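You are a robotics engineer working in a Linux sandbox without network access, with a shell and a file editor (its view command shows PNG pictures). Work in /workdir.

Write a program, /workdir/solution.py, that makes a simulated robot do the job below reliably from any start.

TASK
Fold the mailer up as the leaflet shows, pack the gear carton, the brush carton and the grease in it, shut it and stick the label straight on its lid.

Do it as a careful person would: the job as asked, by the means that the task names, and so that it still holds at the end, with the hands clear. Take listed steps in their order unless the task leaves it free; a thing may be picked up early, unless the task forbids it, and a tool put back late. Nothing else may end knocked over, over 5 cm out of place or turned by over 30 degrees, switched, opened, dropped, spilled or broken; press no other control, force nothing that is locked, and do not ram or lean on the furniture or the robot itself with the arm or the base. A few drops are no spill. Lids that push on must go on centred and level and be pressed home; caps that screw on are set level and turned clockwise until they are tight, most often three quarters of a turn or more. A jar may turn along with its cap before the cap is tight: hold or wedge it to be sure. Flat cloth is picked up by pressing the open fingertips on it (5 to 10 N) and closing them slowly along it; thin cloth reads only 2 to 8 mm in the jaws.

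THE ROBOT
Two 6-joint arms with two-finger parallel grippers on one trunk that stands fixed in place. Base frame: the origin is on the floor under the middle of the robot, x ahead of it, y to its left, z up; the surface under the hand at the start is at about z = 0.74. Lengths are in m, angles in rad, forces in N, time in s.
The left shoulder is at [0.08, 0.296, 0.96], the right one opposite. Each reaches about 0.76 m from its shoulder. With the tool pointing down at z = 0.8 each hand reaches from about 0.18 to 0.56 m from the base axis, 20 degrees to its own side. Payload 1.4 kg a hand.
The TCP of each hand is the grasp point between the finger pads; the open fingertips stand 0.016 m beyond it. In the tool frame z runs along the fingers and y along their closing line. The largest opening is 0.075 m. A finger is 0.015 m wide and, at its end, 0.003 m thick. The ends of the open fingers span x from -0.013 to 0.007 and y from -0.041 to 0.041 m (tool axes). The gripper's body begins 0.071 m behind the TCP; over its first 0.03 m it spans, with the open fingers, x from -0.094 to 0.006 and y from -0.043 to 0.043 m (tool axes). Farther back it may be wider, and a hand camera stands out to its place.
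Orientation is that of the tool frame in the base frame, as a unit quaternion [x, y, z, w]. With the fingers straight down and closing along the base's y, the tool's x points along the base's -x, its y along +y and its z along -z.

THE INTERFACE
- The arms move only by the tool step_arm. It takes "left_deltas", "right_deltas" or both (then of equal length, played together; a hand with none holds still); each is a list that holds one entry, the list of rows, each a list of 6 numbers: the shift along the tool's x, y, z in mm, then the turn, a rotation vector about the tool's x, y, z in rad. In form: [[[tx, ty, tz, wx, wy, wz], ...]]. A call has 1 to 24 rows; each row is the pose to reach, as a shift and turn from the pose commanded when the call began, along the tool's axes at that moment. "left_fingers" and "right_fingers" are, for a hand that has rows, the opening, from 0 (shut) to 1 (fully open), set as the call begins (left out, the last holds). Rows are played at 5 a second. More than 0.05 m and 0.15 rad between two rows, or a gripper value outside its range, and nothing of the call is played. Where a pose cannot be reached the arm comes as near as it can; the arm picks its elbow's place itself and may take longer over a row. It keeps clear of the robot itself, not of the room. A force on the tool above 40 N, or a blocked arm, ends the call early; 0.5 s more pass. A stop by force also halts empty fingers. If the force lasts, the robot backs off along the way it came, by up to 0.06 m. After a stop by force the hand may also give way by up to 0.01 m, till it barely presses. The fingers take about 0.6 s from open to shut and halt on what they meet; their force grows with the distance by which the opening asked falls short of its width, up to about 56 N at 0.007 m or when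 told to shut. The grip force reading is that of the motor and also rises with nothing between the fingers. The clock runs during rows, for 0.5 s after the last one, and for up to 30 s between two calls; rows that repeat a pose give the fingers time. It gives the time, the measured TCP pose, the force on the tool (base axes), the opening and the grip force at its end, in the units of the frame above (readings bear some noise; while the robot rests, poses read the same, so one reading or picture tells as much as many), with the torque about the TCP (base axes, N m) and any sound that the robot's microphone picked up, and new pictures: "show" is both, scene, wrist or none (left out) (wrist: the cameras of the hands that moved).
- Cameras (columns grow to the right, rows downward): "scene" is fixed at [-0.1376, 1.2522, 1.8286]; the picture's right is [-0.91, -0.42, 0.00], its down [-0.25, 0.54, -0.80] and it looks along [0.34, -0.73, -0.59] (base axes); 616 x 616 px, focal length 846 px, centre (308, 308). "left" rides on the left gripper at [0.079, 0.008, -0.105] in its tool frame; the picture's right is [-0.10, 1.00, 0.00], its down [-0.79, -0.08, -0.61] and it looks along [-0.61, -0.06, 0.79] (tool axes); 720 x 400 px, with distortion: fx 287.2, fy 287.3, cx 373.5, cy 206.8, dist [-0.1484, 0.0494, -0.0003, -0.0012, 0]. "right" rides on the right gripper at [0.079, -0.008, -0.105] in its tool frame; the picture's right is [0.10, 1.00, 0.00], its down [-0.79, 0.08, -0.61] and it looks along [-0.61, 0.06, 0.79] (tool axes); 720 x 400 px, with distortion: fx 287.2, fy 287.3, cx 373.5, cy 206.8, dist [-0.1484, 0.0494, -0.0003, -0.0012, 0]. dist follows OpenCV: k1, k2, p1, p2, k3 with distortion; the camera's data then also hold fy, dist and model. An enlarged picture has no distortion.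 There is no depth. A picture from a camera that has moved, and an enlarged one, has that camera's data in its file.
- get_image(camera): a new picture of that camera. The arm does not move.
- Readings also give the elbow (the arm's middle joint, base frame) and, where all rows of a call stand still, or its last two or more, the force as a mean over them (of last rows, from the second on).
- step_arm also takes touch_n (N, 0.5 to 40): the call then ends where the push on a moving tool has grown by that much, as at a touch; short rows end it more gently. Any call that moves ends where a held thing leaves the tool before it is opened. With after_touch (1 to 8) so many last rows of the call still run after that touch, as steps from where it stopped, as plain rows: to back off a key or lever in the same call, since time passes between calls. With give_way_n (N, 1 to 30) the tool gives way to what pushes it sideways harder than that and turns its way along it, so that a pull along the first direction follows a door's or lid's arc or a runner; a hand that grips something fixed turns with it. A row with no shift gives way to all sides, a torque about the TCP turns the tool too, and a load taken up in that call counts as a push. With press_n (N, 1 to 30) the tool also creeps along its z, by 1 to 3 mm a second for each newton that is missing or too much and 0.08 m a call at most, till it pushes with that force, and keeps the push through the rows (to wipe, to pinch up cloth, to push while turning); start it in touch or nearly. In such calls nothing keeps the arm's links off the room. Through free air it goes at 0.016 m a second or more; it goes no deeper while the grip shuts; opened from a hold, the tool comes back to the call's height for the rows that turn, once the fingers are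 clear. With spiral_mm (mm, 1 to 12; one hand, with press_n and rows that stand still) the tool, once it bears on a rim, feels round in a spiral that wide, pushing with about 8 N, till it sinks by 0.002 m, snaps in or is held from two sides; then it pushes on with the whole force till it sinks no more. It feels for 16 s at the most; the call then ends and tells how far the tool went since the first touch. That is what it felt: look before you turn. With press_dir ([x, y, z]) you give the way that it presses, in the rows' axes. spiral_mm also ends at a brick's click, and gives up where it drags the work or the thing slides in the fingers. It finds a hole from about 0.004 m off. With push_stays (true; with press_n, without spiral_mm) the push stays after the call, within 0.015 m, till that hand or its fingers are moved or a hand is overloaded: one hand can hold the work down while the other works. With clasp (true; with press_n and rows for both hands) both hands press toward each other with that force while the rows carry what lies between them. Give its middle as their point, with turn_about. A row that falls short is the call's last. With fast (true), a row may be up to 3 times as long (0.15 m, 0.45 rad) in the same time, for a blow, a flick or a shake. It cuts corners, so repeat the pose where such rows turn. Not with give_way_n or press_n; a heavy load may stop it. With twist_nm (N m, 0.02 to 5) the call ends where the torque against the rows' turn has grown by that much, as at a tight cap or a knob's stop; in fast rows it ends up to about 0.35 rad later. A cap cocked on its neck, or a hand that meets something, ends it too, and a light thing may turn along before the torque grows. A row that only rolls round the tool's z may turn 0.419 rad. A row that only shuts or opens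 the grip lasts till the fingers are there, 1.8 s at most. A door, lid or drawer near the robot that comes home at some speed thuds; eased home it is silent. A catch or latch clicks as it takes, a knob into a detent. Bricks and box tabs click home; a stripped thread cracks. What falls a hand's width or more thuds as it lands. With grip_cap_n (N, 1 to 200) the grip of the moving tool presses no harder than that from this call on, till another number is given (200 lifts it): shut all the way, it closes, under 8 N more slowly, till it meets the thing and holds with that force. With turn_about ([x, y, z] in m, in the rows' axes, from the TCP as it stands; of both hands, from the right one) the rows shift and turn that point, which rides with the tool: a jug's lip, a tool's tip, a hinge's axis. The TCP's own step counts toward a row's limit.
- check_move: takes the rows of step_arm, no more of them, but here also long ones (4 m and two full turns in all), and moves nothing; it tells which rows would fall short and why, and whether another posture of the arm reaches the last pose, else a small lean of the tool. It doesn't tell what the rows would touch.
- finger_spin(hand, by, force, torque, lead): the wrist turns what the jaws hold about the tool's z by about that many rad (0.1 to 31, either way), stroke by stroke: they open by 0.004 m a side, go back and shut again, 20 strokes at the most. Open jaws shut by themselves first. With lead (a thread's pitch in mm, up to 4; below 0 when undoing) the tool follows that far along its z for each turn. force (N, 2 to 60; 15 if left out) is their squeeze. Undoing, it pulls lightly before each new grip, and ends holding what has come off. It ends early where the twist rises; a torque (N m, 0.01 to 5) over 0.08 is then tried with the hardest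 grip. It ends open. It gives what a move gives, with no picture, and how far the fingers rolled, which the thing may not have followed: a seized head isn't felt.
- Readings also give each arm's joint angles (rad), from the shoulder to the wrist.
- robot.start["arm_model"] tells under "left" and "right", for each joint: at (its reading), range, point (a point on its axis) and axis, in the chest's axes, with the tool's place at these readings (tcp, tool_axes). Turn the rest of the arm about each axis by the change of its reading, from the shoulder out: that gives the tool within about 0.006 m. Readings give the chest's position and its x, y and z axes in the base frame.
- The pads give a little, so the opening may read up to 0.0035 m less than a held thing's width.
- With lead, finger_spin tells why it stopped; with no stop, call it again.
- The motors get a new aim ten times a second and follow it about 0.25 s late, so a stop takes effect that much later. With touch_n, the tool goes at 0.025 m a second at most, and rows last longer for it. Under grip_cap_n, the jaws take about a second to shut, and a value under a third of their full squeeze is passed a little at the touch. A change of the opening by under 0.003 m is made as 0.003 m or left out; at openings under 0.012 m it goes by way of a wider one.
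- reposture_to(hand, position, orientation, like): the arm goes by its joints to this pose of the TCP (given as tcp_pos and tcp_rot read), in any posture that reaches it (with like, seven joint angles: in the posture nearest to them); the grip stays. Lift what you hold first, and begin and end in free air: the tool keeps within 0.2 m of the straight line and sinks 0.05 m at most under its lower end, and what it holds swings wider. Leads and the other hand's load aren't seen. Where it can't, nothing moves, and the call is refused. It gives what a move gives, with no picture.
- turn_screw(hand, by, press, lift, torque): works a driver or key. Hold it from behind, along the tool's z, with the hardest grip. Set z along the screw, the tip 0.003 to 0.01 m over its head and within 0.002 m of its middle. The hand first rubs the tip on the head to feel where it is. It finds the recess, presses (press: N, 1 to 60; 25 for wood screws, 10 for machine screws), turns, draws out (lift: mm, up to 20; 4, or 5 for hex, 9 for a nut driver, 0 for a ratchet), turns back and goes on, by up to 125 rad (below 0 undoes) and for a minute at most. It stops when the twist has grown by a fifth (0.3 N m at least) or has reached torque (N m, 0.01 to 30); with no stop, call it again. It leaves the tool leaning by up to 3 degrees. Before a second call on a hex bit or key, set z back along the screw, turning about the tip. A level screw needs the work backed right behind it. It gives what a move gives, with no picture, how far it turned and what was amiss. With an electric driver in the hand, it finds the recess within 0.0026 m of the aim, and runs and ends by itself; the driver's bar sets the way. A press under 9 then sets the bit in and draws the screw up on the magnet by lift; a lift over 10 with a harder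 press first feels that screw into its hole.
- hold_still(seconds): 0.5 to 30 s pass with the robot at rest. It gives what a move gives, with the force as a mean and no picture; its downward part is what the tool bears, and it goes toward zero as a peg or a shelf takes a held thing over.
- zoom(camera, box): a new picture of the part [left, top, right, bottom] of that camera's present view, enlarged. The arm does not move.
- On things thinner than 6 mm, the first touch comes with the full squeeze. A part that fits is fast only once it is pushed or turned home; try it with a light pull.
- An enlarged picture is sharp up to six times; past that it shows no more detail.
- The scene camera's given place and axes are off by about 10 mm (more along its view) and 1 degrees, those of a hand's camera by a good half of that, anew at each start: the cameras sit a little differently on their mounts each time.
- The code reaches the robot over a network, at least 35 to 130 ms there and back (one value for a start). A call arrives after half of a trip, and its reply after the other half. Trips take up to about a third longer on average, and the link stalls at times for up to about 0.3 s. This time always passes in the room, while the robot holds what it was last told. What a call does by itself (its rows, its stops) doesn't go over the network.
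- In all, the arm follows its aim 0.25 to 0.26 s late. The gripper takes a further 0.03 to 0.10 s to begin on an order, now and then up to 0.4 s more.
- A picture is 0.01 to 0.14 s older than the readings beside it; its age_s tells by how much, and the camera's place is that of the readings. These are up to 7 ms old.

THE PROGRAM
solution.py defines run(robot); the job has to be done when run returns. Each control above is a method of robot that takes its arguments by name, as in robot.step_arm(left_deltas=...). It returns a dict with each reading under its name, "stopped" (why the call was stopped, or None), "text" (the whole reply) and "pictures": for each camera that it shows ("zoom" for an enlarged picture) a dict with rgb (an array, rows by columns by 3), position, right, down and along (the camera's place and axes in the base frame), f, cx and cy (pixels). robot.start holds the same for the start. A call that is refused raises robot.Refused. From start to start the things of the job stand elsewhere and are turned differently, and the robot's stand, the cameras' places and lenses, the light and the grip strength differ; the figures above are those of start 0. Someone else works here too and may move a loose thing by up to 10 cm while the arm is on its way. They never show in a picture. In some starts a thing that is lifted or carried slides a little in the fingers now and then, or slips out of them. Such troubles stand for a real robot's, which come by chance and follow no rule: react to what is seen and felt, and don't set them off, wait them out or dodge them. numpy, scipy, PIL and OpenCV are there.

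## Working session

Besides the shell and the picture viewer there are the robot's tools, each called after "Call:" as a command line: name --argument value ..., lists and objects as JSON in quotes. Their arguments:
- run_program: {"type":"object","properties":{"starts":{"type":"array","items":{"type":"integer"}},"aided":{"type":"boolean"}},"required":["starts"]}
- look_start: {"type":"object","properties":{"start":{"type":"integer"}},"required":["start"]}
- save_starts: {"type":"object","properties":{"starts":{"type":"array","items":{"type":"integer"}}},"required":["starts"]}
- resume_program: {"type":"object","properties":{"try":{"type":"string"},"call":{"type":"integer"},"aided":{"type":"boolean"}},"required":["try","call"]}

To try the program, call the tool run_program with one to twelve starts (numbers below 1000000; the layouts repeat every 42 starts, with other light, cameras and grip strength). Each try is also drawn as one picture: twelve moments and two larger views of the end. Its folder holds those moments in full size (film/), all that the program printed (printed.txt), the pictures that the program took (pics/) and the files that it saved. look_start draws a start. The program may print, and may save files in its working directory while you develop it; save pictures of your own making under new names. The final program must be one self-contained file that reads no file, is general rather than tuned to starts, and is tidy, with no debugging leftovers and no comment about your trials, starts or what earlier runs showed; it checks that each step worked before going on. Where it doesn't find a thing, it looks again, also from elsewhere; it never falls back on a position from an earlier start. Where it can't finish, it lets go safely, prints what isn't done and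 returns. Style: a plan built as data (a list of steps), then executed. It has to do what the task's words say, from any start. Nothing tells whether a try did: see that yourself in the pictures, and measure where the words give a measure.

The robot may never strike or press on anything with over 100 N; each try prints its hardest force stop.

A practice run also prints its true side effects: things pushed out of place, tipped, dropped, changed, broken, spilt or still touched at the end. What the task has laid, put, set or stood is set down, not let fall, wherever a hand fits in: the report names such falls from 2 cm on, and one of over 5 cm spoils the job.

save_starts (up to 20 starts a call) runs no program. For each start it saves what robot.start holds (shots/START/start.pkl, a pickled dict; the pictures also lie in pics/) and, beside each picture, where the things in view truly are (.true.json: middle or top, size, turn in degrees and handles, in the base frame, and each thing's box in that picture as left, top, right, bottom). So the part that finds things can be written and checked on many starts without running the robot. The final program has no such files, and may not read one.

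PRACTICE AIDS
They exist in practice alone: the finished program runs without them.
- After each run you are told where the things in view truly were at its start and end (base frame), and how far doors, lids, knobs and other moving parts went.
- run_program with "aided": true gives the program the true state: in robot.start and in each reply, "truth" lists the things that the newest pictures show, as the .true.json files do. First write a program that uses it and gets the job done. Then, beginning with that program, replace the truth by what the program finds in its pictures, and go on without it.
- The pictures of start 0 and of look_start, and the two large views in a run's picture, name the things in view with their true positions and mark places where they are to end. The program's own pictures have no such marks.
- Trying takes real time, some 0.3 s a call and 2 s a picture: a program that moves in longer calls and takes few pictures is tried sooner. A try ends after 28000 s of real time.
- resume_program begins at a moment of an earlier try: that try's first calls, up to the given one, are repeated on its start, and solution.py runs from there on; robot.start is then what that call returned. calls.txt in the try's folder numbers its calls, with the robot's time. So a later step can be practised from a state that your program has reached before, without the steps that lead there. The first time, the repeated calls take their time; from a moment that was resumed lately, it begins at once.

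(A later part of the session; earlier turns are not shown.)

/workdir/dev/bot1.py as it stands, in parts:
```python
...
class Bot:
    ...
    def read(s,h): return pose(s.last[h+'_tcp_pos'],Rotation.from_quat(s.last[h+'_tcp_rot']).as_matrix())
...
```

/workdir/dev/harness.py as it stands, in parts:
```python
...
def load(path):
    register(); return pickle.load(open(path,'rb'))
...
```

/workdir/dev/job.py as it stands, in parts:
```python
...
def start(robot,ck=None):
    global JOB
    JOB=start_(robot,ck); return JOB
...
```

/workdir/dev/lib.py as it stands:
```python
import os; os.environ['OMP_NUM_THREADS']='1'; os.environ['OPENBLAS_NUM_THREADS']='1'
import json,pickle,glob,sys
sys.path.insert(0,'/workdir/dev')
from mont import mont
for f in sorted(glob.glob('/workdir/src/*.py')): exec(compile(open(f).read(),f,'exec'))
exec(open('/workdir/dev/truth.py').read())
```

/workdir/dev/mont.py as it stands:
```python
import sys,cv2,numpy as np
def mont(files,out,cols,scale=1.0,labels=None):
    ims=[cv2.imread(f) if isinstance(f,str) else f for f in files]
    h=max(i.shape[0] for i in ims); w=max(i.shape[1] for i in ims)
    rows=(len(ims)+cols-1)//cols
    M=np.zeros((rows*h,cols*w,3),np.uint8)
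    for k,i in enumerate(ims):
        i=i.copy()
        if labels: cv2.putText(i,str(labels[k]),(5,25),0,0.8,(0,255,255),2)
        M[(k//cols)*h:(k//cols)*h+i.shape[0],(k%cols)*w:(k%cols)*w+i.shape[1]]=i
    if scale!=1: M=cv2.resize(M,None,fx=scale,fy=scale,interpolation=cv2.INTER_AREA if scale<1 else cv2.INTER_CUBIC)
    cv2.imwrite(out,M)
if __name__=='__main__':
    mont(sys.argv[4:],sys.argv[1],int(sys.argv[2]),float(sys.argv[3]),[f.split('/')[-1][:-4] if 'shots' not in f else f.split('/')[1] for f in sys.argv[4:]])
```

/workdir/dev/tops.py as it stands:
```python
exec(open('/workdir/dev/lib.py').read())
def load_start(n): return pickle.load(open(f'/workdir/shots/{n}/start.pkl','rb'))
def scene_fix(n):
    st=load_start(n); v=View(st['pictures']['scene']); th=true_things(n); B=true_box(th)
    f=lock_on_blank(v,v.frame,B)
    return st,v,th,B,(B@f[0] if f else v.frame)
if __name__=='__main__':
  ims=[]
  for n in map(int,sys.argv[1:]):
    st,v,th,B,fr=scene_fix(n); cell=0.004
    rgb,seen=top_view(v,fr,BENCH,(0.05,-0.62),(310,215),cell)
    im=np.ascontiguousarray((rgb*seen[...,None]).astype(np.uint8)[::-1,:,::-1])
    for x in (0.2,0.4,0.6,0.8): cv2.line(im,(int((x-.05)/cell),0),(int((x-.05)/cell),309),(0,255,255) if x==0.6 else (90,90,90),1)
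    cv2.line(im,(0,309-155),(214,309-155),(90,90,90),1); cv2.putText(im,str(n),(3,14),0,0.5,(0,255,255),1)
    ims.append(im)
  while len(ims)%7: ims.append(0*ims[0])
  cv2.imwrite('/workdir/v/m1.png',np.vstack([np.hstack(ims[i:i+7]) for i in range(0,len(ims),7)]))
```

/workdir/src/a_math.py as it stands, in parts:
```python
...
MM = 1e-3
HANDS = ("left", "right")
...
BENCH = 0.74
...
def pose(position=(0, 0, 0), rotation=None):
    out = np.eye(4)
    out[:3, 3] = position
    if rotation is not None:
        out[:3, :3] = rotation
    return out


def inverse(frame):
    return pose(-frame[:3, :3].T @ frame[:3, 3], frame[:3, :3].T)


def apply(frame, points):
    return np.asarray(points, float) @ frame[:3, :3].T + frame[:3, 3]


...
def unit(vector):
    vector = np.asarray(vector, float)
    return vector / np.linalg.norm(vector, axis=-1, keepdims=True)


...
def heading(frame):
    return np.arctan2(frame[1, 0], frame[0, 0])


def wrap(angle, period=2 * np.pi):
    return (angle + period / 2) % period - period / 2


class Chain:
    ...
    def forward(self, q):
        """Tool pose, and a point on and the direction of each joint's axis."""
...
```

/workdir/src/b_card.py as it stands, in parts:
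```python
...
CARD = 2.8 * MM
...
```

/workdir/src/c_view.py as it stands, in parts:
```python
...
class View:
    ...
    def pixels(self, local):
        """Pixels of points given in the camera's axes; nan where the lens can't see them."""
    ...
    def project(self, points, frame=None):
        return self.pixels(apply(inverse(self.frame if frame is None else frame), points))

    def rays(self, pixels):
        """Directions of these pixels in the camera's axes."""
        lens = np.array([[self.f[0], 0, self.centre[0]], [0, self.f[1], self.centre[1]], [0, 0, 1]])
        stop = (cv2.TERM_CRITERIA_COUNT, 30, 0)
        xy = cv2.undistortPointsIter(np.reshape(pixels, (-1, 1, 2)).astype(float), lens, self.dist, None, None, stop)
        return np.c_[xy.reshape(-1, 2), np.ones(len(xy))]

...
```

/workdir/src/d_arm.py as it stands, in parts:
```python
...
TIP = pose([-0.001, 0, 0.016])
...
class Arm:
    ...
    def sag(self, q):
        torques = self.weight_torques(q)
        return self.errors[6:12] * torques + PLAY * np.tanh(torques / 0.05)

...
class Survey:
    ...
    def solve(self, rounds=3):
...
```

```bash
cd /workdir; cat > src/e_body.py <<'E'


# ---------------------------------------------------------------- the arms' bulk, for many postures at once
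# Link axes are those of the level posture: x along the link, y to the left, z up. Balls are (x, y, z, radius) in mm.

LEVEL = np.array([0, 0, np.pi / 2, 0, np.pi / 2, 0])
LEVEL_TOOL = np.array([[0.0, 0, 1], [0, 1, 0], [-1, 0, 0]])
FOREARM = np.array([(0, y, 0, 42) for y in (-12, 12)] + [(x, 0, 60, 42) for x in (30, 80, 130)]
                   + [(175, 0, 60, 40), (210, 0, 60, 36)] + [(245, y, 60, 35) for y in (-12, 12)]) * MM
WRIST = np.array([(35, 0, 40, 28), (74, 0, 50, 31), (74, 0, 75, 31), (74, 0, 0, 33)]) * MM
PALM = np.array([(-44, 0, z, 32) for z in (-130, -157)]
                + [(x, y, -100, 17) for x in (-82, -56, -30, -4) for y in (-31, 0, 31)]
                + [(81, 0, -123, 27), (20, 0, -133, 11), (45, 0, -133, 11)]) * MM
FINGER = np.array([(0, 0, -4, 4), (-10, 0, -14, 5), (3, 0, -14, 5), (-26, 2, -30, 7), (-12, 2, -30, 7), (2, 2, -30, 7),
                   (-42, 5, -48, 10), (-20, 5, -48, 10), (0, 5, -48, 10),
                   (-82, 10, -72, 14), (-56, 10, -70, 14), (-30, 10, -70, 14), (-4, 10, -70, 14)]) * MM
UPPER_ARM = np.array([(0, 0, z, 40) for z in np.linspace(-40, 220, 6)]) * MM
ARM_BALLS = len(FOREARM) + len(WRIST)


def turns(axis, angles):
    """Rotation matrices about one of the three axes."""
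    out = np.zeros(np.shape(angles) + (3, 3))
    i, j = (axis + 1) % 3, (axis + 2) % 3
    out[..., axis, axis] = 1
    out[..., i, i] = out[..., j, j] = np.cos(angles)
    out[..., j, i] = np.sin(angles)
    out[..., i, j] = -out[..., j, i]
    return out


def flat_poses(places):
    """Box frames on the bench from rows of x, y and heading."""
    places = np.asarray(places, float)
    out = np.zeros(places.shape[:-1] + (4, 4))
    out[..., :3, :3], out[..., :2, 3], out[..., 2:, 3] = turns(2, places[..., 2]), places[..., :2], (BENCH + CARD / 2, 1)
    return out


def hand_balls(width):
    finger = FINGER + [0, width / 2, 0, 0]
    return np.vstack([PALM, finger, finger * [1, -1, 1, 1]])


def placed(balls, origin, axes):
    """Balls of a link in the base frame, for many poses of the link."""
    out = np.empty((len(origin), len(balls), 4), np.float32)
    out[..., :3], out[..., 3] = balls[:, :3] @ axes.swapaxes(1, 2) + origin[:, None], balls[:, 3]
    return out


class Linkage:
    """An arm's kinematics in closed form. Places in the arm's upright plane are complex: out + i up."""

    def __init__(self, chain):
        tool, points, axes = chain.forward(LEVEL)
        self.signs = np.round([axes[0, 2], 1, 1, 1, axes[4, 2], axes[5, 0]])
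        self.foot, self.low, self.high = points[0, :2], chain.low, chain.high
        plane = points[:, 0] - self.foot[0] + 1j * points[:, 2]
        self.shoulder, self.upper, self.fore = plane[1], plane[2] - plane[1], plane[3] - plane[2]
        self.neck = plane[4].real - plane[3].real
        self.wrist = apply(inverse(tool @ TIP), [points[4, 0], points[5, 1], points[5, 2]])

    def joints(self, tips):
        """Joint angles for fingertip poses; nan where they are too far."""
        wrist = tips[:, :3, :3] @ self.wrist + tips[:, :3, 3]
        out = wrist[:, :2] - self.foot
        swing = np.arctan2(out[:, 1], out[:, 0])
        rest = turns(2, -swing) @ tips[:, :3, :3] @ LEVEL_TOOL.T
        dip = wrap(np.arctan2(-rest[:, 2, 0], rest[:, 0, 0]) - 1) + 1
        goal = np.hypot(*out.T) + 1j * wrist[:, 2] - self.neck * np.exp(-1j * dip) - self.shoulder
        cosine = (abs(goal) ** 2 - abs(self.upper) ** 2 - abs(self.fore) ** 2) / (2 * abs(self.upper * self.fore))
        elbow = np.arccos(np.where(abs(cosine) < 0.96, cosine, np.nan)) + np.angle(self.fore / self.upper)
        lift = np.angle(self.upper + self.fore * np.exp(-1j * elbow)) - np.angle(goal)
        return LEVEL + self.signs * np.c_[swing, lift, elbow, dip - lift - elbow, np.arcsin(rest[:, 1, 0].clip(-1, 1)),
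                                          np.arctan2(-rest[:, 1, 2], rest[:, 1, 1])]

    def links(self, q):
        """Origins and axes of the upper arm, forearm, wrist and fingertips."""
        swing, lift, elbow, bend, tilt, roll = ((q - LEVEL) * self.signs).T
        plane = turns(2, swing)
        dips = np.cumsum([lift, elbow, bend], 0)
        steps = [self.shoulder + 0 * lift] + [link * np.exp(-1j * dip) for link, dip in zip((self.upper, self.fore, self.neck), dips)]
        origins = [plane[:, :, 0] * at.real[:, None] + np.c_[np.tile(self.foot, (len(q), 1)), at.imag]
                   for at in np.cumsum(steps, 0)]
        axes = [plane @ turns(1, dip) for dip in dips]
        axes.append(axes[2] @ turns(2, tilt) @ turns(0, roll) @ LEVEL_TOOL)
        origins[3] = origins[3] - axes[3] @ self.wrist
        return list(zip(origins, axes))

    def tips(self, q):
        out = np.tile(np.eye(4), (len(q), 1, 1))
        out[:, :3, 3], out[:, :3, :3] = self.links(q)[3]
        return out

    def balls(self, q, hand, whole=False):
        """The arm with this hand as balls in the base frame: forearm and wrist first."""
        upper, fore, wrist, tip = self.links(q)
        parts = [placed(FOREARM, *fore), placed(WRIST, *wrist), placed(hand, *tip)]
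        return np.concatenate(parts + ([placed(UPPER_ARM, *upper)] if whole else []), 1)

    def leeway(self, q):
        return np.nan_to_num(np.minimum(q - self.low, self.high - q).min(-1), nan=-1.0)


class Block:
    """A box-shaped obstacle."""

    def __init__(self, frame, low, high):
        self.frame, self.half = frame @ pose((np.array(low) + high) / 2), (np.array(high) - low) / 2

    def gaps(self, balls):
        """For each set of balls, the least gap to this block."""
        axes, middle = self.frame[:3, :3].astype(np.float32), self.frame[:3, 3].astype(np.float32)
        out = np.abs((balls[..., :3] - middle) @ axes) - self.half.astype(np.float32)
        x, y, z = np.moveaxis(out, -1, 0)
        inside = np.minimum(np.maximum(np.maximum(x, y), z), 0)
        return (np.sqrt(np.maximum(x, 0) ** 2 + np.maximum(y, 0) ** 2 + np.maximum(z, 0) ** 2) + inside - balls[..., 3]).min(-1)


def least_gaps(blocks, balls):
    return np.min([block.gaps(balls) for block in blocks] + [np.ones(len(balls))], 0)


def ball_gaps(a, b):
    """For each pair of sets of balls, the least gap between them."""
    squares = (a[..., :3] ** 2).sum(-1)[:, :, None] + (b[..., :3] ** 2).sum(-1)[:, None] - 2 * a[..., :3] @ b[..., :3].swapaxes(1, 2)
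    return (np.sqrt(np.abs(squares)) - a[:, :, None, 3] - b[:, None, :, 3]).min((1, 2))


TRUNK = [Block(np.eye(4), (-0.2, -0.38, 0.79), (0.206, 0.38, 0.872)),
         Block(np.eye(4), (0.02, 0.26, 0.87), (0.105, 0.34, 1.0)), Block(np.eye(4), (0.02, -0.34, 0.87), (0.105, -0.26, 1.0)),
         Block(np.eye(4), (-0.1, -0.06, 0.0), (0.08, 0.06, 1.6))]
E
cat > dev/t17.py <<'E'
exec(open('/workdir/dev/lib.py').read())
st=pickle.load(open('shots/25/start.pkl','rb')); A={h:Arm(h,st) for h in HANDS}; K={h:Linkage(A[h].chain) for h in HANDS}
rnd=np.random.default_rng(0)
for h in HANDS:
    q=rnd.uniform([-1.5,-0.5,0.6,-1.4,0.3,-2],[1.5,1.2,2.3,1.4,2.8,2],(500,6)); T=np.array([A[h].chain.forward(x)[0]@TIP for x in q])
    e=np.abs(K[h].joints(T)-q).max(1); print(np.abs(K[h].tips(q)-T).max(), np.nanpercentile(e,[50,90,99]),np.isnan(e).sum())
S,free=pickle.load(open('dev/coll2.pkl','rb')); H=hand_balls(0.03)
qr=np.array([a for a,b in S['arm']]); ql=np.array([b for a,b in S['arm']])
a,b=K['right'].balls(qr,H),K['left'].balls(ql,H); g=ball_gaps(a,b)*1e3
print('arm',len(g),np.percentile(g,[0,5,25,50,75,95,100]).round(1))
D=np.linalg.norm(a[:,:,None,:3]-b[:,None,:,:3],axis=-1)-a[:,:,None,3]-b[:,None,:,3]; ij=np.array([np.unravel_index(d.argmin(),d.shape) for d in D])
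for k in np.unique(ij): m=(ij==k).any(1); print(k,m.sum(),g[m].mean().round(0),g[m].std().round(0),end=' | ')
q=np.array([a for a,b in S['body']]); B=K['left'].balls(q,hand_balls(0.075))[:,4:]; g=least_gaps(TRUNK,B)*1e3; print('\nbody',len(g),np.percentile(g,[0,5,25,50,75,95,100]).round(1))
i=np.array([least_gaps(TRUNK,B[:,k:k+1]) for k in range(B.shape[1])]).argmin(0)+4
for k in np.unique(i): m=i==k; print(k,m.sum(),g[m].mean().round(0),g[m].std().round(0),end=' | ')
q=np.array([a for a,b in free['body']]); g=least_gaps(TRUNK,K['left'].balls(q,H)[:,4:])*1e3; print('\nfree',np.sort(g)[:10].round())
E
python3 dev/t17.py
```

```text
0.0003171493332748132 [0.   0.   3.14] 0
0.00028644013936671153 [0.   0.   3.14] 0
arm 128 [-30.8 -26.2 -19.4 -11.    0.1   6.   16.2]
5 1 -2.0 0.0 | 7 6 4.0 3.0 | 9 3 5.0 2.0 | 10 3 -7.0 2.0 | 11 42 1.0 6.0 | 12 1 2.0 0.0 | 13 7 -23.0 8.0 | 14 2 -9.0 2.0 | 15 16 -12.0 9.0 | 16 10 -19.0 6.0 | 17 27 -11.0 13.0 | 18 6 -16.0 8.0 | 20 10 -19.0 6.0 | 21 3 -24.0 2.0 | 23 6 -16.0 8.0 | 24 8 -4.0 6.0 | 26 5 -14.0 9.0 | 27 2 -20.0 6.0 | 36 3 -13.0 5.0 | 39 26 -13.0 11.0 | 40 17 -17.0 7.0 | 41 2 -20.0 1.0 | 42 4 -15.0 6.0 | 44 1 -8.0 0.0 | 46 1 -7.0 0.0 | 52 18 -16.0 9.0 | 53 4 -21.0 6.0 | 54 2 -16.0 3.0 | 55 1 -9.0 0.0 | 
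body 67 [-46.9 -41.8 -36.5 -33.6 -27.4  -5.2  17.2]
12 2 -39.0 2.0 | 15 1 -37.0 0.0 | 24 1 -20.0 0.0 | 26 1 -14.0 0.0 | 27 18 -27.0 20.0 | 30 2 -15.0 10.0 | 38 1 -35.0 0.0 | 42 6 -36.0 1.0 | 43 4 -26.0 5.0 | 45 2 -8.0 2.0 | 47 1 -36.0 0.0 | 48 4 -29.0 1.0 | 49 2 -33.0 1.0 | 50 2 -24.0 4.0 | 51 3 -31.0 3.0 | 52 1 -36.0 0.0 | 53 2 -31.0 1.0 | 54 1 -31.0 0.0 | 55 13 -34.0 4.0 | 
free [-40. -33. -25. -25. -25. -24. -23. -22. -20. -20.]
```

```bash
cd /workdir; cat > dev/t18.py <<'E'
exec(open('/workdir/dev/tops.py').read().split("if __name__")[0])
ims=[]
for n in (29,33,20,0,35,18):
    st,v,th,B,fr=scene_fix(n); im=np.ascontiguousarray((255*(v.rgb[...,::-1]/255.)**0.6).astype(np.uint8))
    def L(a,b,c):
        p=v.project(np.linspace(a,b,30),fr)
        for q in p:
            if np.isfinite(q).all(): cv2.circle(im,tuple(np.round(q).astype(int)),1,c,-1)
    for z,c in((0.87,(0,0,255)),(0.81,(255,255,0))):
        L((0.206,-.38,z),(0.206,.38,z),c); L((0.206,-.38,z),(-.1,-.38,z),c); L((0.206,.38,z),(-.1,.38,z),c)
    for h in HANDS:
        a=Arm(h,st); K=Linkage(a.chain)
        for b in K.balls((a.q+a.sag(a.q))[None],hand_balls(0.075),True)[0]:
            loc=apply(inverse(fr),b[:3]); p=v.pixels(loc)
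            if np.isfinite(p).all(): cv2.circle(im,tuple(np.round(p).astype(int)),int(v.f[0]*b[3]/loc[2]),(0,255,255),1)
    ims.append(im)
cv2.imwrite('v/m1.png',np.vstack([np.hstack(ims[:3]),np.hstack(ims[3:])]))
E
python3 dev/t18.py
```

```text
(no output)
```

View /workdir/v/m1.png

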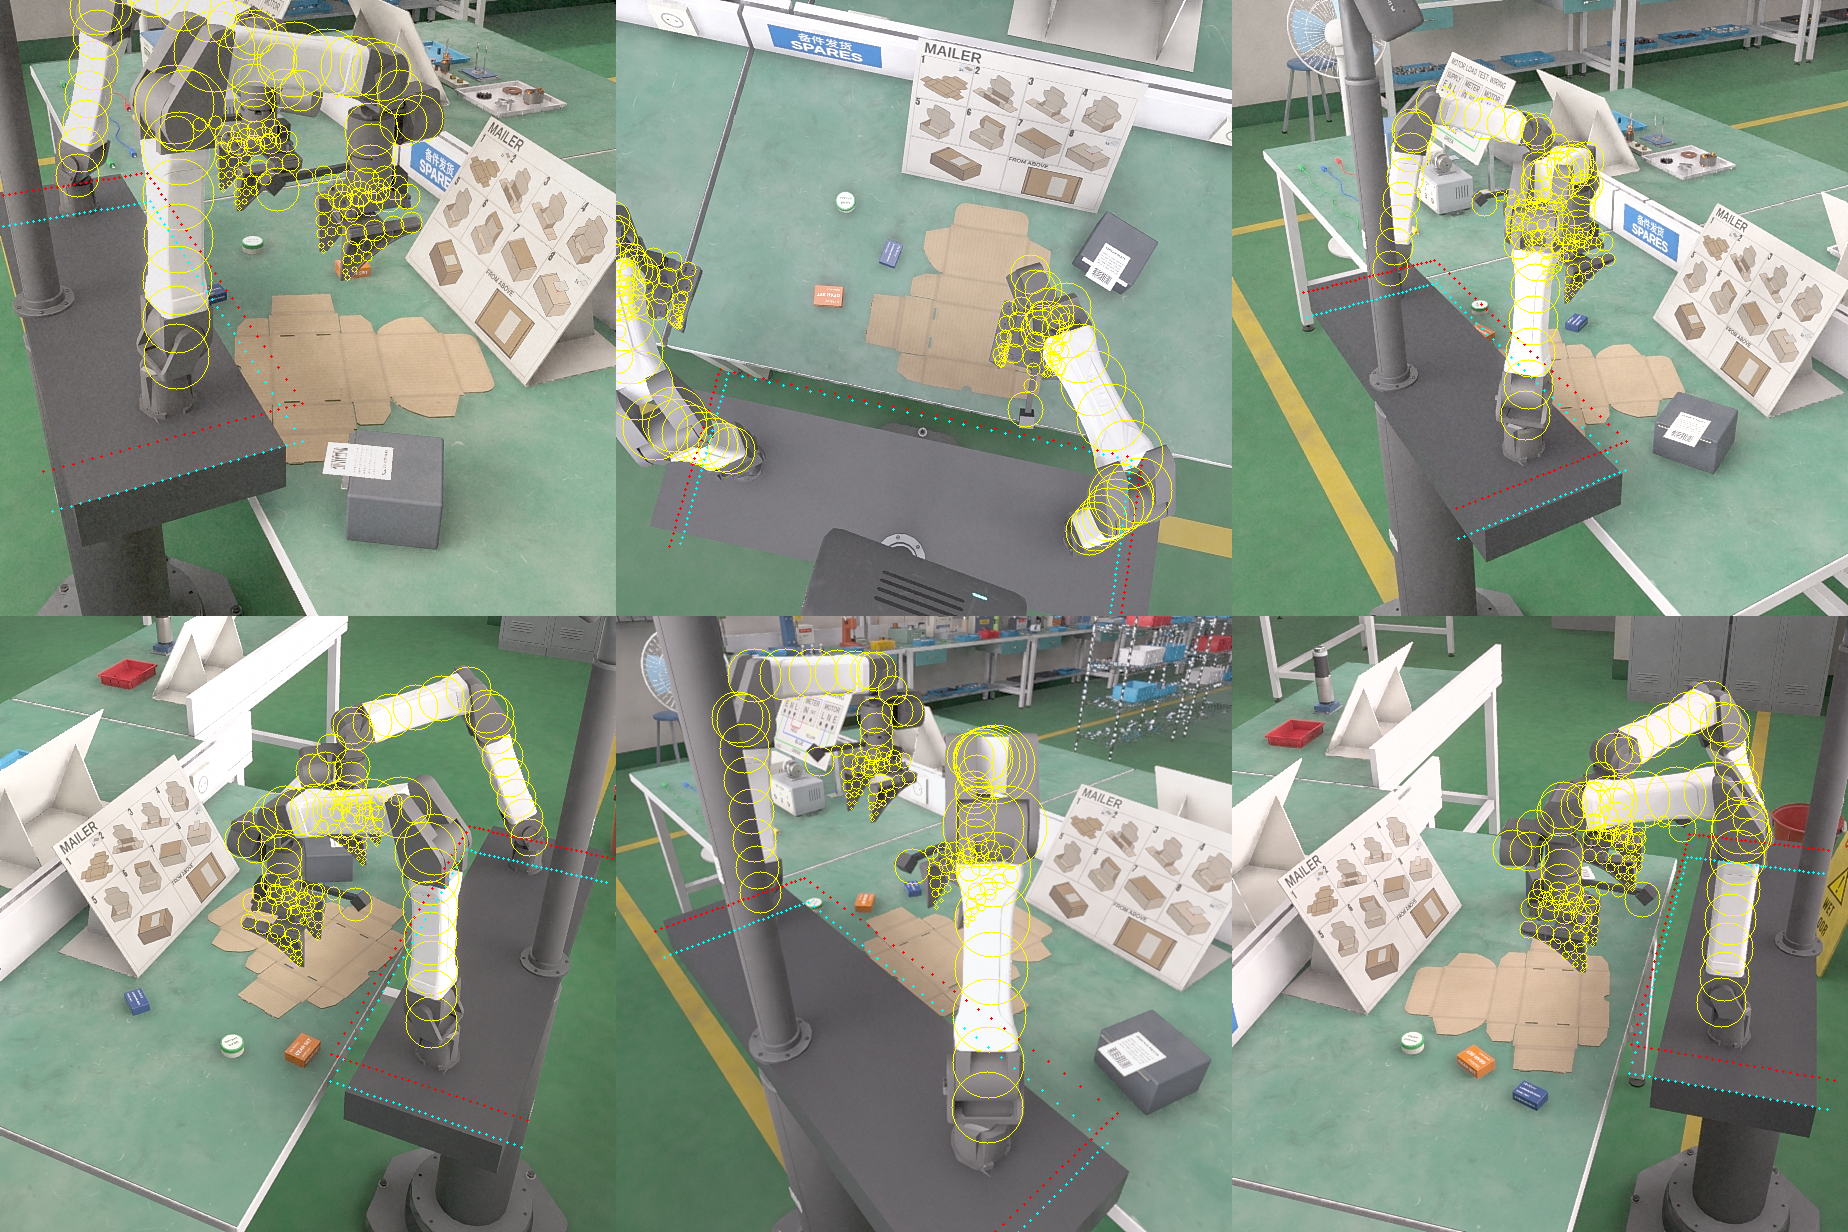

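```bash
cd /workdir; cat > dev/t19.py <<'E'
exec(open('/workdir/dev/tops.py').read().split("if __name__")[0])
np.set_printoptions(precision=3)
def tri(obs):
    A=np.zeros((3,3));b=np.zeros(3)
    for n,p in obs.items():
        st,v,th,B,fr=scene_fix(n); d=unit(fr[:3,:3]@v.rays(np.array([p]))[0]); P=np.eye(3)-np.outer(d,d); A+=P; b+=P@fr[:3,3]
    return np.linalg.solve(A,b)
print(tri({29:(286,448),20:(389,474),35:(512,552)}),tri({29:(285,487),20:(388,500),35:(506,590)}),tri({0:(345,480),18:(418,460)}),tri({0:(344,503),18:(419,490)}))
st=pickle.load(open('shots/25/start.pkl','rb')); A={h:Arm(h,st) for h in HANDS}; K={h:Linkage(A[h].chain) for h in HANDS}
S,free=pickle.load(open('dev/coll2.pkl','rb'))
TR=[Block(np.eye(4),(-.1,-.43,.79),(.17,.43,.855))]+TRUNK[1:]
for w in (0,0.075):
  q=np.array([a for a,b in S['body']]); B=K['left'].balls(q,hand_balls(w))[:,4:]; g=least_gaps(TR,B)*1e3; print('\nbody',len(g),np.percentile(g,[0,5,25,50,75,95,100]).round(1))
  i=np.array([least_gaps(TR,B[:,k:k+1]) for k in range(B.shape[1])]).argmin(0)+4
  for k in np.unique(i): m=i==k; print(k,m.sum(),g[m].mean().round(0),g[m].std().round(0),end=' | ')
for k in np.argsort(-g)[:14]: print(round(g[k]),i[k],B[k,i[k]-4],B[k,27-4,:3])
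E
python3 dev/t19.py
```

```text
[ 0.167 -0.424  0.85 ] [ 0.158 -0.435  0.802] [0.165 0.426 0.848] [0.161 0.431 0.796]

body 67 [-25.6 -18.9  -6.9   4.8  19.   30.3  32.6]
4 1 19.0 0.0 | 7 1 9.0 0.0 | 12 2 -6.0 1.0 | 15 3 8.0 11.0 | 21 1 19.0 0.0 | 24 9 18.0 7.0 | 26 4 10.0 4.0 | 27 37 -3.0 13.0 | 30 1 32.0 0.0 | 46 1 26.0 0.0 | 52 3 19.0 8.0 | 53 1 33.0 0.0 | 55 3 27.0 5.0 | 
body 67 [-25.6 -18.9  -6.9  -2.7  -0.3   8.1  17.2]
12 2 -6.0 1.0 | 15 1 -1.0 0.0 | 27 31 -6.0 10.0 | 32 1 7.0 0.0 | 42 5 -0.0 3.0 | 43 1 1.0 0.0 | 44 1 0.0 0.0 | 45 1 -4.0 0.0 | 46 2 -3.0 1.0 | 49 2 -1.0 0.0 | 51 5 -2.0 2.0 | 52 3 -1.0 2.0 | 53 1 -3.0 0.0 | 54 1 -1.0 0.0 | 55 10 -2.0 2.0 | 17 27 [0.109 0.216 0.932 0.027] [0.109 0.216 0.932]
15 27 [0.147 0.297 0.978 0.027] [0.147 0.297 0.978]
15 27 [0.146 0.317 1.009 0.027] [0.146 0.317 1.009]
8 27 [0.14  0.302 0.966 0.027] [0.14  0.302 0.966]
7 32 [0.182 0.286 0.858 0.005] [0.156 0.308 0.993]
4 27 [0.135 0.343 0.924 0.027] [0.135 0.343 0.924]
2 42 [0.186 0.343 0.818 0.014] [0.174 0.265 0.897]
2 42 [0.186 0.349 0.828 0.014] [0.155 0.308 0.926]
2 52 [0.16  0.2   0.871 0.014] [0.277 0.318 0.934]
1 55 [ 0.185 -0.02   0.836  0.014] [0.184 0.042 0.928]
1 55 [ 0.185 -0.033  0.856  0.014] [0.144 0.057 0.907]
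1 51 [0.181 0.001 0.85  0.01 ] [0.169 0.099 0.915]
1 43 [0.169 0.366 0.86  0.004] [0.216 0.444 0.977]
0 44 [0.175 0.303 0.848 0.005] [0.248 0.376 0.952]
```

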